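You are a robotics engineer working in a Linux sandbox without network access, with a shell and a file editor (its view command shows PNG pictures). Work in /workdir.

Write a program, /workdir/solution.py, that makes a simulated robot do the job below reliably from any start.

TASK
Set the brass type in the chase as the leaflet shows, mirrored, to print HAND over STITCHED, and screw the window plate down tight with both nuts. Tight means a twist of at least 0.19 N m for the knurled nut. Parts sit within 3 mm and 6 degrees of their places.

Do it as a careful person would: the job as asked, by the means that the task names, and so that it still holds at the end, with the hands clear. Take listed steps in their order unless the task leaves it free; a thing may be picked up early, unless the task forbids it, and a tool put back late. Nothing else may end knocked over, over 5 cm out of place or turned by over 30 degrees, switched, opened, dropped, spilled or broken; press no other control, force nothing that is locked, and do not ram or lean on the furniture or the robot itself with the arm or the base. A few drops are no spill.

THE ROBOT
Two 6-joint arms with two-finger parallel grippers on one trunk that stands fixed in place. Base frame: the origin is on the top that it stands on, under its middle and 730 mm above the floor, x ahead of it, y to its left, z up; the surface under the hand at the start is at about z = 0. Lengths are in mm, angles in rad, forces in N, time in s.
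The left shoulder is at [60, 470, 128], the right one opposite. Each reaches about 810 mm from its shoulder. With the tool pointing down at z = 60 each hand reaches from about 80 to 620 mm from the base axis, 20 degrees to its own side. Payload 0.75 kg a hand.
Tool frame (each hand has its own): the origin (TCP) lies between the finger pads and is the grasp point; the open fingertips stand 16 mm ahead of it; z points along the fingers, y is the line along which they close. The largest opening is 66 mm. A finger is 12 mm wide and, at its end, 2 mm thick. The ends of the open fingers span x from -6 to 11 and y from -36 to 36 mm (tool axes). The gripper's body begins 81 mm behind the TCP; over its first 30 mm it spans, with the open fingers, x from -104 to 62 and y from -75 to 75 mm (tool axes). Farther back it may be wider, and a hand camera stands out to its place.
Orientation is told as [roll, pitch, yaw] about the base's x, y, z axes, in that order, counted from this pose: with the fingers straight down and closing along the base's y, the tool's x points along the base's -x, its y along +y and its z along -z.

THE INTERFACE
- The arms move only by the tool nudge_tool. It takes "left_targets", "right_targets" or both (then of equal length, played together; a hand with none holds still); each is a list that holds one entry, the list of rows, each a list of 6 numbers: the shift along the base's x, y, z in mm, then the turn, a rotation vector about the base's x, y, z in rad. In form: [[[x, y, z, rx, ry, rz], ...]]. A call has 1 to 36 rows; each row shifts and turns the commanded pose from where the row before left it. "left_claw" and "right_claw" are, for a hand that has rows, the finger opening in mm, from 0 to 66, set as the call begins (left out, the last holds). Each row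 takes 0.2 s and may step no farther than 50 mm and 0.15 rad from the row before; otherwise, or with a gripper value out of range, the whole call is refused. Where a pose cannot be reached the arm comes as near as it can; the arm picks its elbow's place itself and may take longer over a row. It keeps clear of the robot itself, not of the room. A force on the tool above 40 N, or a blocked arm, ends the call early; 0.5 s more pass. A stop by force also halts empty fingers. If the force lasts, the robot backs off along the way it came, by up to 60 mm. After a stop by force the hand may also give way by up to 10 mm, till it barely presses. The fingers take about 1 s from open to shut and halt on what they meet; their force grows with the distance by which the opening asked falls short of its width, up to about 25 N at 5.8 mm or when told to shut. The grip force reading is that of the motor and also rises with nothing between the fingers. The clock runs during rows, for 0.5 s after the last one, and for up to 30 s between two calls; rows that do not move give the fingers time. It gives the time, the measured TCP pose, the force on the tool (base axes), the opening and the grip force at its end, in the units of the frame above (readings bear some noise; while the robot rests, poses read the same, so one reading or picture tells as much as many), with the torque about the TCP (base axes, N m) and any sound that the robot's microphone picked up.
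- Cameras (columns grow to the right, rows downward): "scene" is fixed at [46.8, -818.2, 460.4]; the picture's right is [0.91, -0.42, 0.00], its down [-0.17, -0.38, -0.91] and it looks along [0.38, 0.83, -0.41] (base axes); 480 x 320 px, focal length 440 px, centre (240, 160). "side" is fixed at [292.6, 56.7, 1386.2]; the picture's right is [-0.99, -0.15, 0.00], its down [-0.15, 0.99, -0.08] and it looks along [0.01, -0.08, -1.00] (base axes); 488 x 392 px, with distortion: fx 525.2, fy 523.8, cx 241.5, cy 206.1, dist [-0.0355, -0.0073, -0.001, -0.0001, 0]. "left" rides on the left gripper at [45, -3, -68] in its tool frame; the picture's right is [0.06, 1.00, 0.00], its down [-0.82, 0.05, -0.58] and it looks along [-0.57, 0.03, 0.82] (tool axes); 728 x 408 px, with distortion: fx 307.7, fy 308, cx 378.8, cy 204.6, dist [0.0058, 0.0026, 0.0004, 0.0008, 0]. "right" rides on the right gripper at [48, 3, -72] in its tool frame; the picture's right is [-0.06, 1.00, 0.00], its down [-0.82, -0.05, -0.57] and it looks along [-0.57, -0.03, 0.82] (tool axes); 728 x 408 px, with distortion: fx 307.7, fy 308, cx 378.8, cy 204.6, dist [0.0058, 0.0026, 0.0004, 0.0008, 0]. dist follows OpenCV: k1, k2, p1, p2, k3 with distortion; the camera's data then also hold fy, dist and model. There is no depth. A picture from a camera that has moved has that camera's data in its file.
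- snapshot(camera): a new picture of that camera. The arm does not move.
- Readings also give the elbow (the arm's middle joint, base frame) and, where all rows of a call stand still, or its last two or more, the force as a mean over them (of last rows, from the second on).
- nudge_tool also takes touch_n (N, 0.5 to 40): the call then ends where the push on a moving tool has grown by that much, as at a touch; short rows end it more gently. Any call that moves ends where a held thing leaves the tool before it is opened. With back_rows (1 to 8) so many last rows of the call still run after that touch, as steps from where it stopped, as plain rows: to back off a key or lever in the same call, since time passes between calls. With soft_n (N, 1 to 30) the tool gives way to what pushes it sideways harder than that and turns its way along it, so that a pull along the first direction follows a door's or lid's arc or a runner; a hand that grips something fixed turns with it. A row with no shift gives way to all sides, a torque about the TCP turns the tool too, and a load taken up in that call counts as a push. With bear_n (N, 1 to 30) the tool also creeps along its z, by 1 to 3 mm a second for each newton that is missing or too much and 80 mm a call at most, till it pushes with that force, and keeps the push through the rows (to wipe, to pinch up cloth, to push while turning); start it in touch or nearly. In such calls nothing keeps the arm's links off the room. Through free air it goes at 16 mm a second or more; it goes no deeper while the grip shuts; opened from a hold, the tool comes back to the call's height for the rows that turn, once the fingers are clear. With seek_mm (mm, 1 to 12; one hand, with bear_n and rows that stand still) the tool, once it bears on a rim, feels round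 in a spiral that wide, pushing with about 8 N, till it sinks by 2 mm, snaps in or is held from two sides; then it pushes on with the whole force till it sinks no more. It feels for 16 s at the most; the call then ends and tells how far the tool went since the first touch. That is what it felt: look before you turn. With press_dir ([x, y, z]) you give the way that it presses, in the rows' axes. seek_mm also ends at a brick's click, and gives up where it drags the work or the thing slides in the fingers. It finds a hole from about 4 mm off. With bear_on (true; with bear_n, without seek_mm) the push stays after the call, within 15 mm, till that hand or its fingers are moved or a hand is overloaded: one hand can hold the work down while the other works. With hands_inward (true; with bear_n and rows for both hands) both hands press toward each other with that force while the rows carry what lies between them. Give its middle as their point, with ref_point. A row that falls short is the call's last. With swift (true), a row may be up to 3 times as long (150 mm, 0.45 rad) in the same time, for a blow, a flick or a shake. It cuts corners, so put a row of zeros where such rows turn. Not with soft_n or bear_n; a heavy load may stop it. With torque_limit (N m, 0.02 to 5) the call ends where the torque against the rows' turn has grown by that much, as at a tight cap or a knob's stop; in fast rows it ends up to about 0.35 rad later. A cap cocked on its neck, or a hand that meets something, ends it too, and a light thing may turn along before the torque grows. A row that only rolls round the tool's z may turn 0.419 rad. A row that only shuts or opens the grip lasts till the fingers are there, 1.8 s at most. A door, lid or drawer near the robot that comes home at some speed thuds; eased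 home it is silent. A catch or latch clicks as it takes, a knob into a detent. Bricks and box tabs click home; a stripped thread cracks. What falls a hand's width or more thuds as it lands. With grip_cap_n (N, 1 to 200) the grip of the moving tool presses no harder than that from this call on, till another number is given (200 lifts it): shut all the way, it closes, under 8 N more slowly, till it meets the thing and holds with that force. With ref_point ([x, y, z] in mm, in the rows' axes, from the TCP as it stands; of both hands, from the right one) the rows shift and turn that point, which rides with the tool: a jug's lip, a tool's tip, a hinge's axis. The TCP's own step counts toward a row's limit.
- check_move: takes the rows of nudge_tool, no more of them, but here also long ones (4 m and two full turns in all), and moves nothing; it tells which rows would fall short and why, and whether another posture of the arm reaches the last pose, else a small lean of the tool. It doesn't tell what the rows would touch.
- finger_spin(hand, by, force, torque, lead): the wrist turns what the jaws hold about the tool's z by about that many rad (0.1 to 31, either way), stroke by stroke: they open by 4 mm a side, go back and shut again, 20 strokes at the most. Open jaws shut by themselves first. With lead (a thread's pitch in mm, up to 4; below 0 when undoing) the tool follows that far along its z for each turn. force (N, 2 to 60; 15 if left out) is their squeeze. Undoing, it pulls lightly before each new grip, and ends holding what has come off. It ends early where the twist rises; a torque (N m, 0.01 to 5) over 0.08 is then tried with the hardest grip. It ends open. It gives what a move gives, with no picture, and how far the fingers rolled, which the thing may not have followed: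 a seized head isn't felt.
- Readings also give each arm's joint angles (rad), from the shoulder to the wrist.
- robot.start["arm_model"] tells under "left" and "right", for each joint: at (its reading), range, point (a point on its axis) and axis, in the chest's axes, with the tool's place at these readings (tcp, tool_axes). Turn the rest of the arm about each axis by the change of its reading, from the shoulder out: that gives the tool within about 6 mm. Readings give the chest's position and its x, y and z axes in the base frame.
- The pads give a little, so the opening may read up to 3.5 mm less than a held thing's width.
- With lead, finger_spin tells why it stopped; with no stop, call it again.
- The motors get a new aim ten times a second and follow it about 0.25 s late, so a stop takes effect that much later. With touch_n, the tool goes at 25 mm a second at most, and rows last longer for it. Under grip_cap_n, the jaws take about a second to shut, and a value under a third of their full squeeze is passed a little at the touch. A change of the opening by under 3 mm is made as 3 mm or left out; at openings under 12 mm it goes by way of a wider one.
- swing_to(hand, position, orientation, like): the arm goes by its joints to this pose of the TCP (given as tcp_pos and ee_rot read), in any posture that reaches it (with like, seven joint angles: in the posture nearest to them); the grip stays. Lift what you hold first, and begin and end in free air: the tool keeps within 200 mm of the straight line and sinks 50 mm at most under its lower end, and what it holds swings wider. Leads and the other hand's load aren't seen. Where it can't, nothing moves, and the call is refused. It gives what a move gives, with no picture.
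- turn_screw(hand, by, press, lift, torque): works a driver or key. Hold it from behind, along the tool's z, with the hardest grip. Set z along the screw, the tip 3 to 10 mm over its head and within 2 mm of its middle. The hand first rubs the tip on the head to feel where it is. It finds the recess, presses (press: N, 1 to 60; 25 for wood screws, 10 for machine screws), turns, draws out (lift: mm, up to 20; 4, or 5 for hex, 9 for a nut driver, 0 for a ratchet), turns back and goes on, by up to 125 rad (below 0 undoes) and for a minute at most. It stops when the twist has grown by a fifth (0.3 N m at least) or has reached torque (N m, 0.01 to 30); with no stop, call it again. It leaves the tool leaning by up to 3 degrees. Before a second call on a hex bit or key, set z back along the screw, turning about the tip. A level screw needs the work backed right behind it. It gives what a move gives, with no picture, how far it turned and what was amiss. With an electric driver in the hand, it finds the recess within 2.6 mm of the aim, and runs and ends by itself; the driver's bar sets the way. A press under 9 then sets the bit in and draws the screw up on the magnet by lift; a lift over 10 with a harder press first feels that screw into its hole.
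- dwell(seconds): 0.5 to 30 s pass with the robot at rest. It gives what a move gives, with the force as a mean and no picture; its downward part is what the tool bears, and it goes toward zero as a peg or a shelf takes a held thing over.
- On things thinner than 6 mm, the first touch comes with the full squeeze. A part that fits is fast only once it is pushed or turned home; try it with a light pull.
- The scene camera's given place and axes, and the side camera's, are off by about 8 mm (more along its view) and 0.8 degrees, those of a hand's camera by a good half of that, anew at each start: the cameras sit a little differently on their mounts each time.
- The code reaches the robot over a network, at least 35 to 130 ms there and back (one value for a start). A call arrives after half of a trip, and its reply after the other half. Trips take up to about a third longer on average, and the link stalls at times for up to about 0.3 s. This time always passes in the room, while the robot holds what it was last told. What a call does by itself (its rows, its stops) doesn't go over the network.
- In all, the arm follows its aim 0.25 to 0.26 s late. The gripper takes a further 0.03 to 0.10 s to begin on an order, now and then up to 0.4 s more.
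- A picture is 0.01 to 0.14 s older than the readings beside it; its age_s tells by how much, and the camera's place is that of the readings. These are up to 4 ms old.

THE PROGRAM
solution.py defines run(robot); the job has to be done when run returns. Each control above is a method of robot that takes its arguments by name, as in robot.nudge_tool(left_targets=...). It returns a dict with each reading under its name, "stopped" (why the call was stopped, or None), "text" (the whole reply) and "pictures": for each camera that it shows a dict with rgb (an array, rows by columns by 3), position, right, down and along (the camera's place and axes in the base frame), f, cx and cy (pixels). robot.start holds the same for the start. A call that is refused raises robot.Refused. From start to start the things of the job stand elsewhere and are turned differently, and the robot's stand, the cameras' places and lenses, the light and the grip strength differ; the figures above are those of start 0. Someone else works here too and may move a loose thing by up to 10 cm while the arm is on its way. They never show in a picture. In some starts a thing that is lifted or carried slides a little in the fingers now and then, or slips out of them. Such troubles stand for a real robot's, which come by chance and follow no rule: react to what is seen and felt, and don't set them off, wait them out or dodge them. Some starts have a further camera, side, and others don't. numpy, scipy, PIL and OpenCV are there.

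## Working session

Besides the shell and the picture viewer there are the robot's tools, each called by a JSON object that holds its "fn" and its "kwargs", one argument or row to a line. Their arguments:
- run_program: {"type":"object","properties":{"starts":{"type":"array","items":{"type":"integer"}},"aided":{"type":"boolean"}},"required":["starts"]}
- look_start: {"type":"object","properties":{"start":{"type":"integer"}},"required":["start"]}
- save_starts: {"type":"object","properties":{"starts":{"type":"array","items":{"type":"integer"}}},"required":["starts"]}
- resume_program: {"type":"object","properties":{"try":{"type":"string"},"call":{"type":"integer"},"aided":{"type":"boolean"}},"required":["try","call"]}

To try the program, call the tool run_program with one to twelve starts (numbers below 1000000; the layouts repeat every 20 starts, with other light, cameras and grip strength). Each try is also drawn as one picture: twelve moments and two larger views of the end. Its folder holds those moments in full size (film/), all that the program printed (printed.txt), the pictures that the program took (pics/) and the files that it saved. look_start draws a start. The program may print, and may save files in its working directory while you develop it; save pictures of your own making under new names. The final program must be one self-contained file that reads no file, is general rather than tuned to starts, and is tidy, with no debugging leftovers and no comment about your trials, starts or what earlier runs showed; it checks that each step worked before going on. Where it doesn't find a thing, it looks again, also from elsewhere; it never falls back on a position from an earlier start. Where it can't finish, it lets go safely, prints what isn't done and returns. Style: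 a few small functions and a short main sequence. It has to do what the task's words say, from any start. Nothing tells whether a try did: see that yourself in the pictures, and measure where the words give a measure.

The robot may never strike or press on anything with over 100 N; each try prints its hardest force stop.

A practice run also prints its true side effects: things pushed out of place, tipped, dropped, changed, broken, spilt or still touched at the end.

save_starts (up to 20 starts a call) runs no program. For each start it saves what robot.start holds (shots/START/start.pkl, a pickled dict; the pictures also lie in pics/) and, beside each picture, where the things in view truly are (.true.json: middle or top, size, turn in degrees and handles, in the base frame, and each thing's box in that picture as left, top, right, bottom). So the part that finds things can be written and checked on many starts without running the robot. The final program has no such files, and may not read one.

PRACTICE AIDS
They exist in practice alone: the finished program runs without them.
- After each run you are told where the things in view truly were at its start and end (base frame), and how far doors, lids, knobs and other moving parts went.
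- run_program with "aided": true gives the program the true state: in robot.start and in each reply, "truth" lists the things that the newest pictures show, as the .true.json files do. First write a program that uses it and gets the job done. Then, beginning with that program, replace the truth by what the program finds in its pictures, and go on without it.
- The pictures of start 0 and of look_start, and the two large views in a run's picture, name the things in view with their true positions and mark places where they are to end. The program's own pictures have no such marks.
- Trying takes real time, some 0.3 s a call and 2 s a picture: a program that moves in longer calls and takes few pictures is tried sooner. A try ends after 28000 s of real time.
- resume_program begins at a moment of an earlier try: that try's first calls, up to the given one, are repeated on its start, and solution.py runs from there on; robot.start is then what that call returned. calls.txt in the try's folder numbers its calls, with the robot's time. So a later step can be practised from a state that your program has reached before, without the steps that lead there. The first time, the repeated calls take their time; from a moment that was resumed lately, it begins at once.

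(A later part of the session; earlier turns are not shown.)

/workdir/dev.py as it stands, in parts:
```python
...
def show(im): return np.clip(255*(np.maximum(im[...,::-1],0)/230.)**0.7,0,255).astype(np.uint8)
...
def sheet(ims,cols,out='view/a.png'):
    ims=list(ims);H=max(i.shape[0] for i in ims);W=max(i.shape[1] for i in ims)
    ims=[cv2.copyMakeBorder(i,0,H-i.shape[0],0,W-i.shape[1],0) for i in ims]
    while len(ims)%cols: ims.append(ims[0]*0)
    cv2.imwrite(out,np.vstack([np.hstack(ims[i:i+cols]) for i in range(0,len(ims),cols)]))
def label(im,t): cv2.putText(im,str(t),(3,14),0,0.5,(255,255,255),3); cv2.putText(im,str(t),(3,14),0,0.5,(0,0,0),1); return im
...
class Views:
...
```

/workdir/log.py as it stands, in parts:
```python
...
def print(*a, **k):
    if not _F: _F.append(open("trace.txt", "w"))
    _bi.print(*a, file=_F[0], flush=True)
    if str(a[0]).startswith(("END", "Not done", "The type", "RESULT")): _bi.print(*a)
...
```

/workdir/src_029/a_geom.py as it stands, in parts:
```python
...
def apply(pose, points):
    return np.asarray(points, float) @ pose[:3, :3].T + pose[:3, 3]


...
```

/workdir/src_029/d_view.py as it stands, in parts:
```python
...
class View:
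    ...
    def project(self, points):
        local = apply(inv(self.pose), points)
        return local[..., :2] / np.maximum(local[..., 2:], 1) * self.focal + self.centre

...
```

```bash
cd /workdir && cp -r src src_030 2>/dev/null; for s in 10 16; do echo "=== $s"; grep -n "TROUBLE" runs/030_start$s/trace.txt | head -5; n=$(grep -n "no way" runs/030_start$s/trace.txt | head -1 | cut -d: -f1); sed -n "$((n-10)),$((n+4))p" runs/030_start$s/trace.txt | cut -c1-220; done; cat rd.py
```

```text
=== 10
57:   TROUBLE stopped in row 1 (left hand): the held thing left the tool; the commanded pose is now the measured one
60:   TROUBLE the fingers shut on nothing
79:   TROUBLE the chase is not where it was
99:   TROUBLE the lozenge is not where it was
103:   TROUBLE stopped in row 4 (right hand): the held thing left the tool; the commanded pose is now the measured one
    v119 None q 0.00 0.90/599 C [253.3  47.8  31.9 -84.7] F [ 0  0 -2]
   IN PLACE True [ 0.7 -0.  -0.3 -0.1 -0.9 -0.1] q 0.85/104
== _ 7  t=440 view 120 real 805 cpu 59
  sight v120 _ [310 -76  15  14] 0.91 -> _~-0.2 [ 310  -78   21 -167] 0.90
  pick right cost 3.58 direct 0 lean 0.17 op 28 x [ 2.2 -9.6 -1.7] z [ 0.1 -1.7  9.8]
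   held v123 op 13.9 off [ 1.4 -0.   0.8 -0.  -0.4 -0.4]
  ASIDE v128 _~-0.2 [340 -60  24   0] 1.00
  sight v129 _~-0.2 [340 -60  24   0] 1.00 -> _ [346 -59  22 180] 0.92
  pick right cost 0.52 direct 1 lean None op 28 x [ 9.9  0.  -1.2] z [ 1.2 -0.2  9.9]
   held v135 op 12.9 off [-1.   0.  -0.7 -0.4  0.1  0.2]
   TROUBLE it found no way there; nothing moved
   TROUBLE it found no way there; nothing moved
   TROUBLE it found no way there; nothing moved
   TROUBLE it found no way there; nothing moved
   TROUBLE it found no way there; nothing moved
=== 16
67:   TROUBLE it found no way there; nothing moved
68:   TROUBLE it found no way there; nothing moved
69:   TROUBLE it found no way there; nothing moved
70:   TROUBLE it found no way there; nothing moved
71:   TROUBLE it found no way there; nothing moved
   held v55 op 13.0 off [-0.2 -0.   0.2 -0.2 -0.3  0.2]
    v56 [-8.7 -1.8 47.8 -5.8 -0.1 -0.7] q 0.69 0.82/244 C [ 428.9   32.5   21.  -106. ] F [ 9 -8  1]
    v57 [-7.9 -1.4  9.5 -7.5  0.2  1.2] q 0.94 0.80/241 C [ 427.    31.1   21.4 -106.9] F [-2  0 -3]
    v58 [ 0.9  0.3 -0.6  0.1  0.5  0.2] q 0.89 0.82/223 C [ 426.    30.1   23.1 -107.5] F [ 6 -7  1]
    v59 None q 0.00 0.81/407 C [ 429.3   33.9   21.7 -106.8] F [-1  1 -2]
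   IN PLACE True [ 0.4  0.2  0.2  0.3 -1.2 -0.2] q 0.95/139
== N 4  t=215 view 60 real 408 cpu 36
  sight v60 N [ 387 -167   24 -143] 0.84 -> N [ 384 -167   24   37] 0.87
  pick right cost 0.59 direct 1 lean None op 28 x [ 7.9  5.8 -1.8] z [1.3 1.3 9.8]
   held v64 op 13.0 off [-1.5  0.1 -0.8 -0.3  0.1 -0.1]
   TROUBLE it found no way there; nothing moved
   TROUBLE it found no way there; nothing moved
   TROUBLE it found no way there; nothing moved
   TROUBLE it found no way there; nothing moved
   TROUBLE it found no way there; nothing moved
from dev import *
import sys
run,t0,t1=sys.argv[1],float(sys.argv[2]),float(sys.argv[3])
R=pickle.load(open(f'runs/{run}/reads.pkl','rb'))
st=pickle.load(open('shots/0/start.pkl','rb'))
class P: start=st
A={h:Arm(P,h) for h in HANDS}
np.set_printoptions(precision=2,suppress=True,linewidth=220)
for t,h,j,aj,F,M,J,op,fn in R:
    if t0<=t<=t1:
        p=A[h].forward(j)[0]; a=A[h].forward(aj)[0]
        print('%.1f'%t,h[0],fn[:7],'p',p[:3,3].round(),'z',p[:3,2].round(2),'x',p[:3,0].round(2),'j',j.round(2),'aim-',(between(p,a)[:3]).round().astype(int),'F',np.round(F).astype(int),'M',np.round(M,1),'op %.0f'%op)
```

```bash
cd /workdir && grep -v "^    v" runs/030_start15/trace.txt | cut -c1-200 | head -120
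```

```text
survey chase [337.    4.6  31.2  -0.7  -1.5  90.8] free 87
  ?~-0.0 [278 384   5 -25] 0.90
  ?~-1.0 [482  99  13  32] 0.71
  D [421 139  26  -7] 0.90
  H [482 225  26 -61] 0.90
  H [ 487   90   23 -149] 0.88
  A [409 259  27 -92] 0.92
  I [ 433   37   24 -159] 0.92
  D [387 167  22  94] 0.90
  C [354 246  25  64] 0.92
  _~-0.1 [478 222  15 118] 0.73
  * [416 263  17  79] 0.75
  nut [206  92  21   3] 0.99
  * [ 356 -240   28   20] 0.93
  T [ 322 -238   21  150] 0.88
  T [ 447 -266   29    9] 0.91
  * [ 431 -314   26  -52] 0.92
  S [ 452 -220   25 -109] 0.88
  _ [ 435 -159   22   74] 0.97
  N [421 -20  25 158] 0.91
  _ [ 478  -20   23 -153] 0.91
  nut [ 178 -192    2  -60] 0.99
  ?~-1.0 [ 458 -165    8   75] 0.88
  plate [257  -1  34  88] 0.84
== _ 0  t=36 view 20 real 176 cpu 26
  sight v20 _ [ 435 -159   22   74] 0.97 -> _ [ 433 -157   24   74] 0.95
  pick right cost 0.25 direct 1 lean None op 28 x [2.6 9.5 1.8] z [-0.8 -1.7  9.8]
   held v23 op 13.0 off [-1.6  0.  -0.2 -0.1 -0.4 -0. ]
   IN PLACE True [ 0.3  0.1 -1.8  0.1 -0.4 -0.3] q 0.96/89
== * 1  t=93 view 30 real 244 cpu 28
  sight v30 * [ 356 -240   28   20] 0.93 -> * [ 350 -234   27 -161] 0.99
  pick right cost 0.19 direct 1 lean None op 28 x [9.2 3.3 2. ] z [-1.9 -0.6  9.8]
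   held v35 op 13.0 off [-0.9  0.1 -0.5 -0.  -0.1 -0.1]
   IN PLACE True [-0.   0.1 -0.3  0.  -1.   0. ] q 0.92/121
== H 2  t=128 view 41 real 301 cpu 30
  sight v41 H [ 487   90   23 -149] 0.88 -> H [ 483   91   25 -149] 0.96
  sight v42 H [ 483   91   25 -149] 0.96 -> H [484  91  24  31] 0.95
  pick left cost 0.38 direct 1 lean None op 28 x [8.5 5.2 0.2] z [-0.2 -0.1 10. ]
   held v47 op 13.0 off [-0.3 -0.  -0.4  0.  -0.4 -0.1]
   IN PLACE False [-0.4 -0.   1.3 -0.  -0.8 -0.5] q 0.41/65
  sight v52 H [317  28  36  90] 2.00 -> H [317  23  37  91] 0.76
  pick left cost 0.22 direct 1 lean None op 28 x [  0.2 -10.   -0.2] z [-0.2 -0.2 10. ]
   TROUBLE the H block is not where it was
  sight v55 H [317  23  37  91] 0.76 -> H [318  20  36 -90] 0.85
  pick left cost 0.55 direct 1 lean None op 28 x [ 0.1 10.   0.1] z [-0.1 -0.1 10. ]
   held v59 op 13.0 off [ 0.3  0.1  1.6 -0.8  0.6 -0.8]
  ASIDE v72 H [280 160  25 -60] 1.00
  sight v73 H [280 160  25 -60] 1.00 -> H [285 167  24 -59] 0.95
  pick left cost 0.16 direct 1 lean None op 28 x [ 5.2 -8.6  0.1] z [-0.2 -0.1 10. ]
   held v76 op 13.0 off [ 0.8 -0.1 -1.2  0.3 -0.2  0.1]
  ASIDE v83 H [240 140  25 -60] 1.00
  sight v84 H [240 140  25 -60] 1.00 -> H [243 144  25 121] 0.93
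  pick left cost 0.16 direct 1 lean None op 28 x [ 5.1 -8.6  0.2] z [-0.2  0.1 10. ]
   held v87 op 13.0 off [ 1.3 -0.  -0.2  0.3 -0.5 -0.3]
  ASIDE v93 H [300 160  25 -60] 1.00
  sight v94 H [300 160  25 -60] 1.00 -> H [306 165  24 -59] 0.96
  pick left cost 0.16 direct 1 lean None op 28 x [ 5.2 -8.6  0.1] z [-0.2 -0.  10. ]
   held v99 op 13.0 off [-0.4  0.  -0.2 -0.4 -0.1 -0.2]
  ASIDE v110 H [300 140  25 -90] 1.00
  sight v111 H [300 140  25 -90] 1.00 -> H [305 146  25  90] 0.93
  pick left cost 0.18 direct 1 lean None op 28 x [  0. -10.   0.] z [-0.3  0.  10. ]
   held v116 op 13.0 off [-0.4 -0.1  0.3  0.2 -0.2 -0.4]
   IN PLACE True [ 2.1 -0.3 -0.1  0.2 -0.7 -0.9] q 0.89/124
== A 3  t=472 view 122 real 844 cpu 49
  sight v122 A [409 259  27 -92] 0.92 -> A [407 261  25 -92] 0.91
  pick left cost 0.19 direct 1 lean None op 28 x [ -0.3 -10.   -0. ] z [-0.3 -0.  10. ]
   held v127 op 13.0 off [-1.3 -0.1  0.4  0.1  0.1 -0. ]
   IN PLACE True [ 0.8  0.3 -0.2 -0.2  0.8 -0. ] q 0.80/116
== N 4  t=516 view 133 real 913 cpu 52
  sight v133 N [421 -20  25 158] 0.91 -> N [413 -20  24 -23] 0.96
  pick right cost 0.27 direct 1 lean None op 28 x [ 9.2 -3.8  0.3] z [-0.3  0.  10. ]
   held v136 op 13.0 off [-0.7 -0.   1.5  0.6 -0.1  0.5]
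   IN PLACE True [ 0.2 -0.4 -0.4 -1.3 -0.4  0.3] q 0.80/115
== D 5  t=558 view 142 real 994 cpu 56
  sight v142 D [382 169  24  94] 0.87 -> D [384 168  25  94] 0.93
  pick left cost 0.27 direct 1 lean None op 28 x [  0.7 -10.   -0. ] z [-0.3 -0.  10. ]
   held v145 op 13.0 off [ 0.3 -0.1  0.8  0.1  0.  -0. ]
   IN PLACE True [ 0.2  0.1  0.1 -0.3 -0.5 -0. ] q 0.63/81
== * 6  t=603 view 153 real 1079 cpu 61
  sight v153 * [ 431 -314   26  -52] 0.92 -> * [ 427 -312   26  -51] 0.97
  pick right cost 0.05 direct 1 lean None op 28 x [ 6.3 -7.8  0.3] z [-0.3  0.2 10. ]
   held v157 op 13.0 off [-1.6  0.  -1.3 -0.1 -0.3 -0.2]
   IN PLACE True [ 0.5 -0.4 -1.  -1.  -0.5 -0.5] q 0.80/95
== _ 7  t=642 view 163 real 1144 cpu 64
  sight v163 _ [470 -22  22  27] 0.89 -> _ [ 469  -19   25 -153] 0.95
  pick right cost 0.33 direct 1 lean None op 28 x [8.7 4.5 2. ] z [-1.8 -0.8  9.8]
   held v167 op 13.0 off [ 0.8  0.   2.1  0.  -0.2  0.1]
   IN PLACE True [ 1.1  0.  -1.1 -0.5 -0.9 -0.1] q 0.96/65
== S 8  t=678 view 172 real 1206 cpu 67
  sight v172 ?~-0.0 [278 384   5 -25] 0.90 -> ?~-0.1 [270 386   5 -91] 0.90
  pick left cost 1.68 direct 1 lean None op 28 x [-2.6  8.1 -5.3] z [-1.3  5.1  8.5]
   TROUBLE stopped in row 5 (left hand): the force on the tool passed its limit at 46 N (the readings are from after the stop); the commanded pose is now the measured one
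  sight v177 ?~-0.1 [270 386   5 -91] 0.90 -> ?~0.0 [274 381   6  64] 0.93
  sight v178 ?~0.0 [274 381   6  64] 0.93 -> ?~-0.1 [270 383   5 -72] 0.90
  pick left cost 3.65 direct 1 lean None op 28 x [-2.7  8.  -5.3] z [-1.7  5.   8.5]
   TROUBLE the hand does not get to the block
  sight v185 ?~-0.1 [270 383   5 -72] 0.90 -> ?~0.0 [274 381   5  69] 0.94
  pick left cost 3.04 direct 0 lean 0.0 op 37 x [9.5 3.2 0. ] z [ 0.1 -0.3 10. ]
   held v188 op 22.7 off [ 0.7  0.3 -1.2  0.6 -0.4  0.3]
  ASIDE v189 ?~-0.0 [ 360  180   23 -113] 1.00
  sight v190 ?~-0.0 [ 360  180   23 -113] 1.00 -> ?~-0.0 [359 180  16 179] 0.89
  pick left cost 1.68 direct 1 lean None op 28 x [ 8.5  0.1 -5.3] z [5.3 0.  8.5]
   held v197 op 19.1 off [-2.4 -1.2  2.2  2.9 -1.3 -0.9]
  ASIDE v199 ? [300 140  25 -62] 1.00
  sight v200 ? [300 140  25 -62] 1.00 -> E [304 136  25 119] 0.86
  sight v201 _~-0.1 [478 222  15 118] 0.73 -> None
  SEARCH ['S', '?'] near [478.4 222.3  14.8] view 202
  sight v213 S [ 446 -217   26 -110] 0.91 -> S [ 445 -215   24 -110] 0.92
  pick right cost 0.55 direct 1 lean None op 28 x [-3.2 -8.8  3.5] z [0.9 3.4 9.4]
   held v217 op 13.0 off [-1.4  0.2 -0.5 -0.7  0.8  1. ]
   TROUBLE the chase is not where it was
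  FIND CHASE
   TROUBLE the chase is not where it was
  FIND CHASE
   TROUBLE the chase is not where it was
  FIND CHASE
   TROUBLE the chase is not where it was
  FIND CHASE
   TROUBLE the chase is not where it was
  FIND CHASE
```

```bash
cd /workdir && sed -n '/== H 2/,/== A 3/p' runs/030_start15/trace.txt | cut -c1-170; sed -n '/== _ 7/,$p' runs/030_start15/trace.txt | grep "^    v\|FIND\|END" | cut -c1-170 | head -30; cat v4.py; cat v2.py
```

```text
== H 2  t=128 view 41 real 301 cpu 30
  sight v41 H [ 487   90   23 -149] 0.88 -> H [ 483   91   25 -149] 0.96
  sight v42 H [ 483   91   25 -149] 0.96 -> H [484  91  24  31] 0.95
  pick left cost 0.38 direct 1 lean None op 28 x [8.5 5.2 0.2] z [-0.2 -0.1 10. ]
   held v47 op 13.0 off [-0.3 -0.  -0.4  0.  -0.4 -0.1]
    v48 [ 0.3 -0.2 47.3 -6.9 -1.2 -1.1] q 0.66 0.81/244 C [335.    1.8  32.3  90.1] F [ 4 -6  0]
    v49 [-5.2 -1.2  8.9 -6.8 -4.5  0.2] q 0.91 0.62/195 C [334.2   3.4  32.8  90. ] F [ 3 -8  0]
    v50 [-0.8  0.2 -0.4  0.1 -0.2 -0.5] q 0.86 0.71/187 C [334.4   5.1  31.8  90.2] F [-3  5 -1]
    v51 None q 0.00 0.69/317 C [335.6   4.8  32.1  90.3] F [ 1 -2 -3]
   IN PLACE False [-0.4 -0.   1.3 -0.  -0.8 -0.5] q 0.41/65
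  sight v52 H [317  28  36  90] 2.00 -> H [317  23  37  91] 0.76
  pick left cost 0.22 direct 1 lean None op 28 x [  0.2 -10.   -0.2] z [-0.2 -0.2 10. ]
   TROUBLE the H block is not where it was
  sight v55 H [317  23  37  91] 0.76 -> H [318  20  36 -90] 0.85
  pick left cost 0.55 direct 1 lean None op 28 x [ 0.1 10.   0.1] z [-0.1 -0.1 10. ]
   held v59 op 13.0 off [ 0.3  0.1  1.6 -0.8  0.6 -0.8]
    v60 [-2.  -3.2 45.1 -6.5  1.3  0.4] q 0.65 0.82/240 C [334.9   2.4  32.3  90.1] F [ 3 -7  0]
    v61 [-8.6 -3.6 14.1 -6.9  0.2 -0. ] q 0.91 0.68/202 C [334.4   4.   32.2  89.8] F [-1 -2 12]
    v62 [-5.6 -5.2 14.6 -7.1  0.2 -0.3] q 0.93 0.71/198 C [334.2   3.7  32.   89.9] F [-2  6  7]
    v63 [-5.5 -4.5 12.9 -6.6 -4.5  0.1] q 0.91 0.73/211 C [334.    4.1  31.9  89.9] F [-3  4 13]
    v64 [-2.9 -0.8 12.6 -1.2  3.2 -0.2] q 0.62 0.76/210 C [334.3   3.7  31.9  90.2] F [-4  6 12]
    v65 [-4.5 -4.  13.2 -7.1 -5.4  0.7] q 0.86 0.70/207 C [334.1   3.8  32.4  89.8] F [-5  5  7]
    v66 [ 0.2 -3.  11.5 -0.6 -1.3 -0.4] q 0.80 0.78/209 C [334.3   3.7  31.9  90.2] F [-3  7 12]
    v67 [-9.  -3.6 13.9 -6.2 -1.1  0.5] q 0.85 0.64/210 C [333.9   6.9  31.8  89.6] F [ 3 -5  0]
    v68 [-7.3 -5.2 14.3 -7.5  0.  -0.2] q 0.86 0.68/208 C [333.7   7.   31.7  89.5] F [-1  4  6]
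    v69 [-8.3 -4.2 17.1 -7.7 -0.7 -0.2] q 0.75 0.70/216 C [333.6   7.3  31.9  89.5] F [ 4 -7 16]
    v70 [-8.3 -6.2 16.9 -7.6  0.6  0.4] q 0.70 0.71/215 C [333.5   7.8  31.9  89.6] F [ 2 -2 15]
    v71 [-1.4 -5.4 13.8 -7.5 -9.7  0.6] q 0.83 0.73/214 C [333.3   7.7  31.9  89.5] F [ 4 -5 25]
  ASIDE v72 H [280 160  25 -60] 1.00
  sight v73 H [280 160  25 -60] 1.00 -> H [285 167  24 -59] 0.95
  pick left cost 0.16 direct 1 lean None op 28 x [ 5.2 -8.6  0.1] z [-0.2 -0.1 10. ]
   held v76 op 13.0 off [ 0.8 -0.1 -1.2  0.3 -0.2  0.1]
    v77 [ 0.3 -1.5 45.1 -7.1  1.5 -0.4] q 0.69 0.79/224 C [334.9   2.8  32.3  90.1] F [-3  6 -2]
    v78 [-7.8 -4.8 14.6 -7.2  0.3 -0. ] q 0.88 0.70/199 C [334.2   4.1  31.9  89.9] F [ 2 -4 13]
    v79 [-4.2  0.1 14.1 -0.4 -4.2 -1. ] q 0.66 0.71/196 C [334.7   4.4  31.4  90.3] F [-4  5  9]
    v80 [-4.3 -5.4 13.7 -7.3 -3.5 -0.1] q 0.99 0.74/206 C [333.9   3.6  32.1  89.9] F [ 2 -2 16]
    v81 [-6.3 -5.5 14.4 -7.2  0.3 -0.2] q 0.91 0.76/216 C [334.    3.1  32.2  90.1] F [-1  3  8]
    v82 [-7.1 -4.7 13.9 -7.1  0.2 -0.2] q 0.83 0.73/210 C [333.8   3.4  32.   90.1] F [ 3 -1 19]
  ASIDE v83 H [240 140  25 -60] 1.00
  sight v84 H [240 140  25 -60] 1.00 -> H [243 144  25 121] 0.93
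  pick left cost 0.16 direct 1 lean None op 28 x [ 5.1 -8.6  0.2] z [-0.2  0.1 10. ]
   held v87 op 13.0 off [ 1.3 -0.  -0.2  0.3 -0.5 -0.3]
    v88 [-5.4 -2.1 44.4 -7.3  0.2 -0.2] q 0.62 0.82/231 C [335.1   2.3  32.   90.2] F [-2  6  0]
    v89 [-5.5 -5.3 13.7 -6.3 -4.   0.6] q 0.88 0.73/201 C [334.3   4.4  31.7  89.9] F [ 6 -7 17]
    v90 [-5.6 -4.3 14.2 -6.8  0.1 -0.3] q 0.92 0.75/209 C [334.1   3.8  32.1  90. ] F [-3  7  7]
    v91 [  2.   -0.6  13.5  -0.8 -10.1  -0.5] q 0.73 0.78/204 C [334.4   3.2  31.8  90.3] F [-5  4  9]
    v92 [-6.3 -4.8 13.3 -7.3  2.6  0.1] q 0.78 0.69/211 C [333.6   0.4  32.6  90.4] F [-4  2  6]
  ASIDE v93 H [300 160  25 -60] 1.00
  sight v94 H [300 160  25 -60] 1.00 -> H [306 165  24 -59] 0.96
  pick left cost 0.16 direct 1 lean None op 28 x [ 5.2 -8.6  0.1] z [-0.2 -0.  10. ]
   held v99 op 13.0 off [-0.4  0.  -0.2 -0.4 -0.1 -0.2]
    v100 [-11.4  -0.9  47.3  -6.6  -3.1   0.5] q 0.69 0.78/228 C [335.3   6.   31.6  89.6] F [-3  7 -1]
    v101 [-2.3 -5.6 15.  -7.4  1.8 -0.1] q 0.89 0.75/202 C [334.3   2.8  32.1  90.1] F [-2  6  2]
    v102 [  0.6  -3.   11.   -6.7 -26.8   1.9] q 0.84 0.65/196 C [334.1   3.7  31.9  90. ] F [ 5 -7 14]
    v103 [-5.2 -3.4 10.3 -6.8  0.3  0.1] q 0.86 0.68/242 C [333.7   4.6  32.3  90.2] F [-2  4  0]
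    v104 [ 3.9 -0.1 -1.3 -0.2  0.  -0.4] q 0.96 0.73/205 C [333.5   5.3  31.5  90.4] F [-4  3  0]
    v105 [-8.1 -3.6 12.5 -6.8 -1.6  0.4] q 0.95 0.61/231 C [333.5   6.8  31.7  90. ] F [-3  4  0]
    v106 [-4.1 -3.  11.6 -6.6 -0.1 -0. ] q 0.81 0.63/222 C [333.4   7.2  31.9  89.9] F [-2  5 -1]
    v107 [ 6.  -0.  -0.3 -0.3  1.2 -0.7] q 0.98 0.77/207 C [333.8   6.2  31.4  90.4] F [-3  3  0]
    v108 [-3.6 -3.3 10.2 -6.9  0.1  0.1] q 0.88 0.69/240 C [333.3   4.8  32.2  90.2] F [-3  3 -1]
  ASIDE v110 H [300 140  25 -90] 1.00
  sight v111 H [300 140  25 -90] 1.00 -> H [305 146  25  90] 0.93
  pick left cost 0.18 direct 1 lean None op 28 x [  0. -10.   0.] z [-0.3  0.  10. ]
   held v116 op 13.0 off [-0.4 -0.1  0.3  0.2 -0.2 -0.4]
    v117 [ 0.  -0.5 44.6 -7.1 -0.7 -0.1] q 0.80 0.78/225 C [335.1   2.5  32.1  90.2] F [-2  6 -1]
    v118 [-6.9 -2.6 17.5 -6.5  0.6 -0.2] q 0.86 0.66/192 C [334.6   3.7  31.7  90.1] F [ 1 -1 -2]
    v119 [-5.3 -3.8 14.5 -7.2  0.2 -0.1] q 0.84 0.69/192 C [334.4   3.9  32.   90. ] F [ 1  0 -3]
    v120 [ 2.4 -0.3 -1.  -0.2  0.3 -0.5] q 0.90 0.64/162 C [334.3   4.   31.4  90.3] F [-3  6  0]
    v121 None q 0.00 0.67/295 C [335.6   3.4  31.9  90.4] F [ 0  0 -3]
   IN PLACE True [ 2.1 -0.3 -0.1  0.2 -0.7 -0.9] q 0.89/124
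== A 3  t=472 view 122 real 844 cpu 49
    v168 [-8.2 -3.5 46.8 -6.6  0.8 -0.2] q 0.57 0.60/268 C [336.7  18.8  31.3  89.4] F [ 4  6 -1]
    v169 [-5.1 -4.   7.9 -6.7  0.7 -0.3] q 0.92 0.66/319 C [335.   18.4  31.4  89.7] F [ 3  6 -1]
    v170 [ 1.7  0.3 -2.1 -0.3  0.1  0.4] q 0.78 0.73/337 C [335.2  17.3  30.7  89.6] F [-5 -6  0]
    v171 None q 0.00 0.70/488 C [337.2  16.5  31.1  89.3] F [ 0 -2 -4]
  FIND CHASE
  FIND CHASE
    v243 [-20.6  -6.1  34.2 -11.7   1.4  -0.1] q 0.73 0.60/187 C [332.6  19.   31.7  89.8] F [1 1 1]
    v244 [-4.4 -3.8  8.3 -6.8  0.7  0.2] q 0.99 0.57/135 C [331.8  18.6  31.2  89.9] F [-4 -8 -1]
  FIND CHASE
  FIND CHASE
    v269 [-16.9  -4.4  33.4 -11.1   3.1  -0.6] q 0.79 0.56/172 C [332.7  18.8  31.9  89.8] F [0 1 1]
    v270 [-3.7 -3.6  9.7 -6.9  0.7  0.3] q 0.97 0.58/135 C [332.1  18.4  31.2  89.7] F [-3 -5  0]
  FIND CHASE
    v275 [-21.3  -8.2  34.9 -12.    0.8   0.4] q 0.83 0.55/171 C [332.6  18.7  31.4  89.4] F [1 1 1]
    v276 [-5.  -5.   7.9 -6.7  0.4 -0.3] q 0.97 0.57/130 C [331.9  18.2  30.9  89.9] F [-5 -8 -1]
  FIND CHASE
  FIND CHASE
  FIND CHASE
  FIND CHASE
END t=1328 calls 742 views 327 real 2437 cpu 236 mem 324
from dev import *
import sys
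# v4.py cols scale run:idx,idx ... (crop x 200..560,y 0..260)
cols,sc=int(sys.argv[1]),float(sys.argv[2]); ims=[]
for a in sys.argv[3:]:
    r,idx=a.split(':'); V=Views(r)
    for i in eval('['+idx+']'): ims.append(label(cv2.resize(show(V[i].rgb)[:240,230:530],None,fx=sc,fy=sc,interpolation=cv2.INTER_CUBIC),f'{r[-2:]} {i} {V.L[i]["tag"]}'))
sheet(ims,cols)
from dev import *
import sys
V=Views(sys.argv[1]); idx=eval(sys.argv[2]); cols=int(sys.argv[3]); y1=int(sys.argv[4]) if len(sys.argv)>4 else 408; sc=float(sys.argv[5]) if len(sys.argv)>5 else 1
x0,x1=(int(sys.argv[6]),int(sys.argv[7])) if len(sys.argv)>6 else (0,728)
sheet([label(cv2.resize(show(V[i].rgb)[:y1,x0:x1],None,fx=sc,fy=sc,interpolation=cv2.INTER_AREA if sc<1 else cv2.INTER_CUBIC),f'{i} {V.L[i]["tag"]}') for i in idx],cols)
```

```bash
cd /workdir && ./py rd.py 030_start16 222 240 | cut -c1-230 | head -20; echo; ./py rd.py 030_start10 478 500 | cut -c1-230| head -30
```

```text
224.3 r push p [ 386. -162.   60.] z [0.12 0.12 0.99] x [ 0.79  0.59 -0.17] j [ 0.76  0.52  1.39 -0.01  1.4   0.12] aim- [ 2 -1  1] F [0 1 2] M [-0.1  0.1  0. ] op 28
225.4 r push p [ 388. -162.   58.] z [0.13 0.12 0.98] x [ 0.8   0.58 -0.18] j [ 0.75  0.53  1.38 -0.    1.41  0.13] aim- [3 0 5] F [-5 -5  0] M [ 0.1 -0.1  0. ] op 28
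226.4 r push p [ 385. -163.   56.] z [0.13 0.13 0.98] x [ 0.79  0.58 -0.19] j [ 0.76  0.53  1.39 -0.01  1.41  0.12] aim- [ 1  1 21] F [ 5  5 -1] M [ 0.1 -0.  -0. ] op 28
227.7 r push p [ 381. -166.   39.] z [0.12 0.13 0.98] x [ 0.79  0.59 -0.18] j [ 0.76  0.53  1.45 -0.01  1.34  0.12] aim- [2 1 1] F [1 1 2] M [-0.   0.1 -0. ] op 28
228.7 r push p [ 383. -165.   40.] z [0.13 0.13 0.98] x [ 0.79  0.59 -0.18] j [ 0.76  0.54  1.44 -0.01  1.35  0.12] aim- [4 2 4] F [-4 -4  0] M [ 0.1 -0.1 -0. ] op 28
229.9 r push p [ 382. -165.   40.] z [0.13 0.13 0.98] x [ 0.79  0.59 -0.18] j [ 0.76  0.54  1.44 -0.    1.35  0.11] aim- [ 3  2 20] F [ 4  5 -1] M [-0. -0. -0.] op 28
231.0 r push p [ 385. -164.   42.] z [0.12 0.12 0.99] x [ 0.79  0.59 -0.17] j [ 0.76  0.54  1.43 -0.    1.34  0.12] aim- [ 6  5 24] F [ 1  1 -3] M [-0.1  0.1 -0. ] op 28
232.1 r push p [ 382. -165.   41.] z [0.13 0.12 0.98] x [ 0.79  0.59 -0.18] j [ 0.76  0.53  1.44 -0.    1.34  0.11] aim- [ 1  3 21] F [ 5  4 -1] M [-0. -0. -0.] op 28
233.3 r relax p [ 382. -165.   41.] z [0.13 0.13 0.98] x [ 0.78  0.59 -0.18] j [ 0.76  0.53  1.44 -0.01  1.34  0.11] aim- [ 3  3 11] F [-1 -1  0] M [-0.1  0.1 -0. ] op 13
234.9 r push p [ 383. -164.  104.] z [0.13 0.12 0.98] x [ 0.79  0.59 -0.18] j [ 0.76  0.47  1.34 -0.    1.52  0.11] aim- [ 2  2 26] F [ 0  0 -3] M [ 0.1 -0.1  0. ] op 13

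479.3 r push p [336. -41. 105.] z [ 0.17 -0.    0.98] x [ 0.98  0.   -0.17] j [0.94 0.66 1.   0.14 1.58 0.94] aim- [ 1 -1 19] F [ 0 -1 -2] M [ 0.1 -0.1 -0. ] op 14
487.2 r push p [310.  15. 109.] z [-0.13 -0.01  0.99] x [-0.86  0.51 -0.11] j [ 1.14  0.67  0.97 -0.11  1.44 -1.47] aim- [-7  7 12] F [3 6 0] M [-0.1  0.1 -0. ] op 14
489.4 r push p [304.  22. 106.] z [-0.18 -0.01  0.98] x [-0.98 -0.   -0.18] j [ 1.17  0.67  0.98 -0.16  1.42 -1.96] aim- [-1  0 15] F [3 2 1] M [-0.1  0.  -0.1] op 14
497.4 r push p [328. -35.  99.] z [0.13 0.02 0.99] x [ 0.89  0.43 -0.13] j [0.98 0.66 1.02 0.1  1.56 0.53] aim- [  7 -10  13] F [ 2  2 -1] M [ 0.1 -0.1 -0. ] op 14
499.4 r push p [332. -43. 100.] z [0.18 0.01 0.98] x [ 0.98 -0.   -0.18] j [0.95 0.66 1.02 0.14 1.58 0.95] aim- [ 2 -1 11] F [ 1  0 -1] M [ 0.1 -0.1 -0. ] op 14
```

```bash
cd /workdir && ./py rd.py 030_start16 234 270 | cut -c1-230 | head -14; echo; ./py rd.py 030_start10 500 600 | cut -c1-230| tail -n +10 | head -40 | tail -22; sed -n '1,6p' runs/030_start16/calls.txt | cut -c1-200; grep -n "refus\|no way" runs/030_start16/calls.txt | head -3 | cut -c1-400
```

```text
234.9 r push p [ 383. -164.  104.] z [0.13 0.12 0.98] x [ 0.79  0.59 -0.18] j [ 0.76  0.47  1.34 -0.    1.52  0.11] aim- [ 2  2 26] F [ 0  0 -3] M [ 0.1 -0.1  0. ] op 13
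240.1 r push p [433.  22.  79.] z [ 0.02 -0.26  0.97] x [-0.3  -0.92 -0.24] j [0.86 0.96 0.54 0.19 1.46 2.72] aim- [1 2 4] F [-3 -3  0] M [ 0. -0.  0.] op 13
242.0 r regain p [432.  22. 101.] z [ 0.03 -0.25  0.97] x [-0.3  -0.93 -0.23] j [0.86 1.05 0.29 0.19 1.63 2.76] aim- [ 2  1 13] F [2 1 0] M [-0.   0.1  0. ] op 13
242.8 r regain p [432.  23. 111.] z [ 0.02 -0.26  0.96] x [-0.29 -0.92 -0.25] j [0.86 1.05 0.26 0.19 1.64 2.76] aim- [2 1 3] F [-3 -2  0] M [ 0. -0.  0.] op 13
244.4 r push p [436.  20.  78.] z [ 0.02 -0.26  0.97] x [-0.3  -0.92 -0.24] j [0.86 0.97 0.52 0.19 1.47 2.73] aim- [2 1 6] F [1 0 6] M [-0.2  0.   0. ] op 13
246.2 r regain p [436.  19. 107.] z [ 0.03 -0.26  0.97] x [-0.3  -0.92 -0.24] j [0.85 1.04 0.29 0.19 1.63 2.75] aim- [1 1 8] F [-3 -5 -1] M [ 0. -0.  0.] op 13
247.2 r regain p [437.  19. 114.] z [ 0.02 -0.27  0.96] x [-0.29 -0.92 -0.25] j [0.85 1.05 0.25 0.19 1.65 2.75] aim- [0 1 1] F [-2 -2 -2] M [ 0.1 -0.1 -0. ] op 13
248.7 r push p [434.  22.  76.] z [ 0.03 -0.27  0.96] x [-0.3  -0.92 -0.25] j [0.86 0.96 0.55 0.2  1.45 2.72] aim- [1 2 7] F [ 5  7 10] M [-0.2  0.   0. ] op 13
250.6 r regain p [433.  20. 109.] z [ 0.03 -0.26  0.97] x [-0.3  -0.92 -0.24] j [0.86 1.01 0.34 0.19 1.61 2.75] aim- [1 2 8] F [-5 -5 -1] M [ 0.1 -0.   0. ] op 13
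251.5 r regain p [433.  20. 108.] z [ 0.03 -0.26  0.97] x [-0.29 -0.93 -0.24] j [0.86 1.02 0.32 0.19 1.62 2.75] aim- [0 3 8] F [-2 -3 -2] M [ 0.1 -0.1 -0. ] op 13
253.0 r push p [437.  19.  77.] z [ 0.02 -0.26  0.97] x [-0.3  -0.92 -0.24] j [0.85 0.97 0.54 0.19 1.46 2.72] aim- [1 2 7] F [2 2 2] M [-0.1  0.  -0. ] op 13
254.8 r regain p [437.  19. 107.] z [ 0.02 -0.26  0.97] x [-0.3  -0.92 -0.24] j [0.85 1.04 0.29 0.19 1.62 2.75] aim- [-1  0  9] F [-4 -4 -1] M [ 0.1 -0.1  0. ] op 13
255.8 r regain p [437.  19. 113.] z [ 0.02 -0.26  0.96] x [-0.3  -0.92 -0.25] j [0.85 1.04 0.26 0.19 1.64 2.75] aim- [-1  0  3] F [0 0 0] M [-0.1  0.   0. ] op 13
257.2 r push p [434.  22.  76.] z [ 0.03 -0.26  0.97] x [-0.3  -0.92 -0.24] j [0.86 0.98 0.51 0.19 1.47 2.73] aim- [0 1 7] F [4 4 6] M [-0.2  0.1  0. ] op 13

539.7 r push p [338. -59. 103.] z [ 0.11 -0.01  0.99] x [ 0.99  0.   -0.11] j [0.94 0.57 1.16 0.1  1.47 0.92] aim- [ 3  1 25] F [ 0  0 -4] M [ 0.1 -0.1 -0. ] op 13
543.9 r push p [258.  94.  72.] z [ 0.15 -0.15  0.98] x [ 0.07 -0.98 -0.16] j [1.17 0.98 0.52 0.2  1.57 2.67] aim- [ 1  1 26] F [ 5 12  0] M [-0.   0.1 -0. ] op 13
545.6 r regain p [258.  93. 120.] z [ 0.14 -0.17  0.98] x [ 0.07 -0.98 -0.18] j [1.17 1.01 0.31 0.2  1.72 2.69] aim- [-1 -2 15] F [-3 -6 -1] M [ 0.  -0.1  0. ] op 13
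546.5 r regain p [259.  94. 126.] z [ 0.13 -0.18  0.97] x [ 0.07 -0.98 -0.19] j [1.17 1.02 0.26 0.2  1.74 2.7 ] aim- [-2 -4  8] F [0 0 0] M [-0.  0.  0.] op 13
548.1 r push p [262.  92.  68.] z [ 0.15 -0.15  0.98] x [ 0.07 -0.99 -0.16] j [1.16 0.97 0.55 0.2  1.55 2.66] aim- [ 1  2 30] F [ 5 11  0] M [-0.   0.1 -0. ] op 13
549.9 r regain p [261.  91. 121.] z [ 0.14 -0.17  0.98] x [ 0.07 -0.98 -0.18] j [1.16 1.01 0.29 0.2  1.73 2.69] aim- [-2 -9 15] F [-3 -6 -1] M [ 0.1 -0.1  0. ] op 13
550.8 r regain p [262.  92. 125.] z [ 0.13 -0.18  0.97] x [ 0.08 -0.98 -0.19] j [1.16 1.01 0.29 0.2  1.73 2.69] aim- [-2 -6 12] F [0 0 0] M [ 0.1 -0.  -0. ] op 13
552.5 r push p [261.  92.  70.] z [ 0.15 -0.14  0.98] x [ 0.07 -0.99 -0.16] j [1.16 0.97 0.54 0.2  1.56 2.65] aim- [ 0  3 29] F [ 6 11  1] M [-0.1  0.1  0. ] op 13
554.5 r regain p [261.  92. 123.] z [ 0.14 -0.17  0.98] x [ 0.08 -0.98 -0.18] j [1.16 1.01 0.29 0.2  1.73 2.69] aim- [-2 -1 14] F [-2 -4  0] M [ 0.1 -0.1 -0. ] op 13
555.3 r regain p [261.  92. 124.] z [ 0.14 -0.18  0.98] x [ 0.08 -0.98 -0.19] j [1.16 1.01 0.28 0.2  1.74 2.69] aim- [-4 -7 11] F [ 0 -1  0] M [-0. -0.  0.] op 13
557.1 r push p [261.  93.  69.] z [ 0.15 -0.15  0.98] x [ 0.07 -0.98 -0.16] j [1.16 0.97 0.54 0.2  1.55 2.66] aim- [-1  2 29] F [ 5 11  2] M [-0.  0. -0.] op 13
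558.8 r regain p [261.  92. 119.] z [ 0.14 -0.16  0.98] x [ 0.07 -0.98 -0.18] j [1.16 1.02 0.28 0.2  1.74 2.69] aim- [-2  1 19] F [-2 -4 -1] M [ 0. -0. -0.] op 13
559.7 r regain p [262.  93. 125.] z [ 0.13 -0.18  0.98] x [ 0.07 -0.98 -0.19] j [1.16 1.01 0.28 0.19 1.73 2.69] aim- [-3 -3 11] F [0 1 1] M [0.1 0.  0. ] op 13
561.4 r push p [260.  93.  69.] z [ 0.15 -0.15  0.98] x [ 0.07 -0.98 -0.16] j [1.16 0.97 0.55 0.2  1.54 2.65] aim- [ 1  2 30] F [ 6 10  1] M [-0.1  0.   0. ] op 13
563.2 r regain p [260.  92. 124.] z [ 0.14 -0.18  0.97] x [ 0.07 -0.98 -0.19] j [1.16 0.99 0.32 0.2  1.72 2.69] aim- [-2 -5 13] F [-2 -6 -2] M [ 0. -0.  0.] op 13
564.0 r regain p [261.  92. 117.] z [ 0.14 -0.17  0.98] x [ 0.07 -0.98 -0.18] j [1.16 1.01 0.32 0.2  1.72 2.69] aim- [-1 -1 21] F [-1 -2 -3] M [ 0.1 -0.  -0. ] op 13
565.7 r push p [260.  92.  70.] z [ 0.15 -0.15  0.98] x [ 0.07 -0.98 -0.16] j [1.16 0.97 0.55 0.2  1.55 2.65] aim- [ 0  2 29] F [ 5 12  1] M [-0.1  0.   0. ] op 13
567.4 r regain p [260.  90. 124.] z [ 0.14 -0.17  0.98] x [ 0.08 -0.98 -0.18] j [1.16 1.   0.31 0.2  1.73 2.69] aim- [-3 -7 10] F [-2 -4 -1] M [ 0. -0.  0.] op 13
568.3 r regain p [260.  91. 128.] z [ 0.14 -0.17  0.98] x [ 0.08 -0.98 -0.19] j [1.16 1.01 0.28 0.2  1.74 2.69] aim- [ 0  1 10] F [-1 -1 -1] M [0.2 0.  0. ] op 13
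570.2 r push p [261.  93.  70.] z [ 0.15 -0.15  0.98] x [ 0.07 -0.98 -0.16] j [1.16 0.97 0.54 0.2  1.55 2.66] aim- [ 0  1 29] F [ 5 12  0] M [-0. -0. -0.] op 13
572.1 r regain p [260.  92. 120.] z [ 0.14 -0.17  0.98] x [ 0.08 -0.98 -0.18] j [1.16 1.02 0.28 0.2  1.74 2.69] aim- [-1 -2 17] F [-3 -5  0] M [ 0.1 -0.  -0. ] op 13
572.9 r regain p [261.  93. 124.] z [ 0.14 -0.18  0.97] x [ 0.08 -0.98 -0.19] j [1.16 1.05 0.21 0.2  1.77 2.69] aim- [ -4 -10  10] F [1 1 0] M [-0.1  0.   0. ] op 13
1 2.1 s swing_to
2 2.2 s snapshot
3 4.4 s swing_to
4 4.5 s snapshot
5 6.2 s nudge_tool
6 6.3 s snapshot
```

```bash
cd /workdir && ./py v4.py 4 1.3 030_start15:28,29,39,40,49,50,51,52,61,62,120,121
```

```text
(no output)
```

View /workdir/view/a.png

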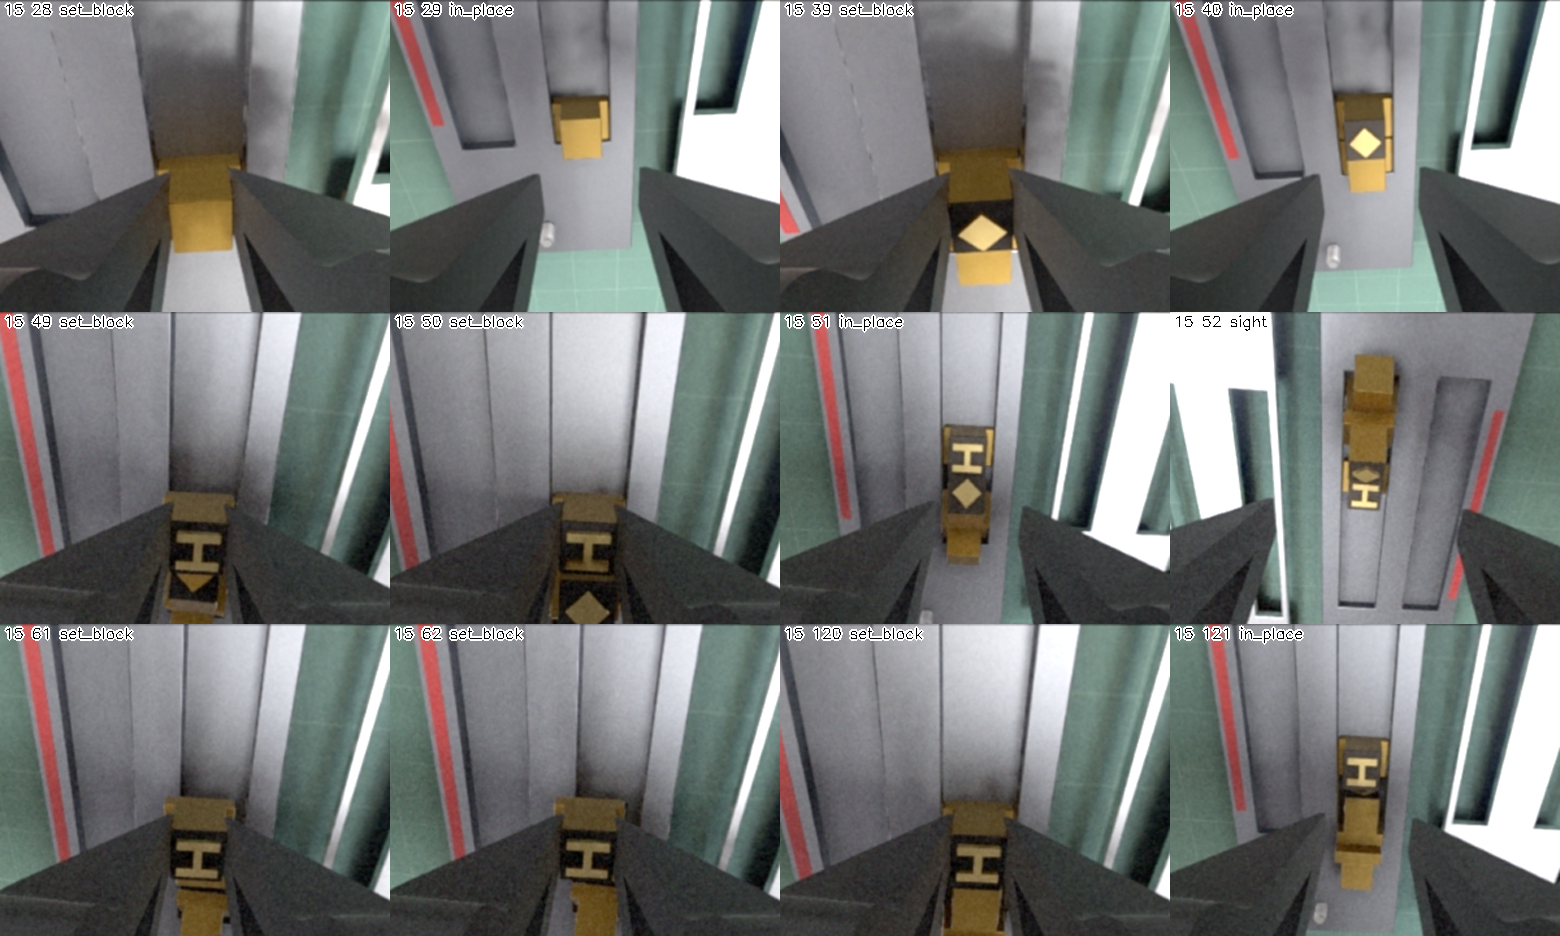

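```bash
cd /workdir && cat > /tmp/z.py <<'E'
from dev import *
V=Views('030_start15')
ims=[]
for i in (40,48,51,52,53,55,60,121):
    v=V[i]; c=V.L[i]['chase']; p=v.project(apply(c,[45,18,5])).astype(int)
    im=cv2.copyMakeBorder(show(v.rgb),100,100,100,100,0)[p[1]+100-70:p[1]+100+70,p[0]+100-65:p[0]+100+65]
    ims.append(label(cv2.resize(im,None,fx=3,fy=3,interpolation=cv2.INTER_CUBIC),f'{i} {V.L[i]["tag"]}'))
    print(i,V.L[i]['t'],[(t['name'],t.get('middle',t.get('top')),t.get('turn')) for t in V.L[i]['truth'] if 'blank' in t['name'] or 'loz' in t['name'] or 'spac' in t['name']])
print(V.L[52]['truth'][0])
sheet(ims,4)
E
./py /tmp/z.py
```

```text
40 127.5 [('blank spacing block', None, None), ('blank spacing block', None, None), ('lozenge block', None, None)]
48 155.2 [('blank spacing block', None, None), ('blank spacing block', None, None), ('lozenge block', None, None)]
51 168.7 [('blank spacing block', None, None), ('blank spacing block', None, None), ('lozenge block', None, None)]
52 174.6 [('blank spacing block', None, None), ('blank spacing block', None, None), ('lozenge block', None, None)]
53 178.4 [('blank spacing block', None, None), ('blank spacing block', None, None), ('lozenge block', None, None)]
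55 189.5 [('blank spacing block', None, None), ('blank spacing block', None, None), ('lozenge block', None, None)]
60 202.3 [('blank spacing block', None, None), ('blank spacing block', None, None), ('lozenge block', None, None)]
121 472.3 [('blank spacing block', None, None), ('blank spacing block', None, None), ('lozenge block', None, None)]
{'name': 'type chase', 'centre': [335.0, 6.0, 29.0], 'size': [235.0, 76.0, 28.0], 'yaw': 91.0, 'tilt': 0, 'foot_top_z': [15.0, 43.0]}
```

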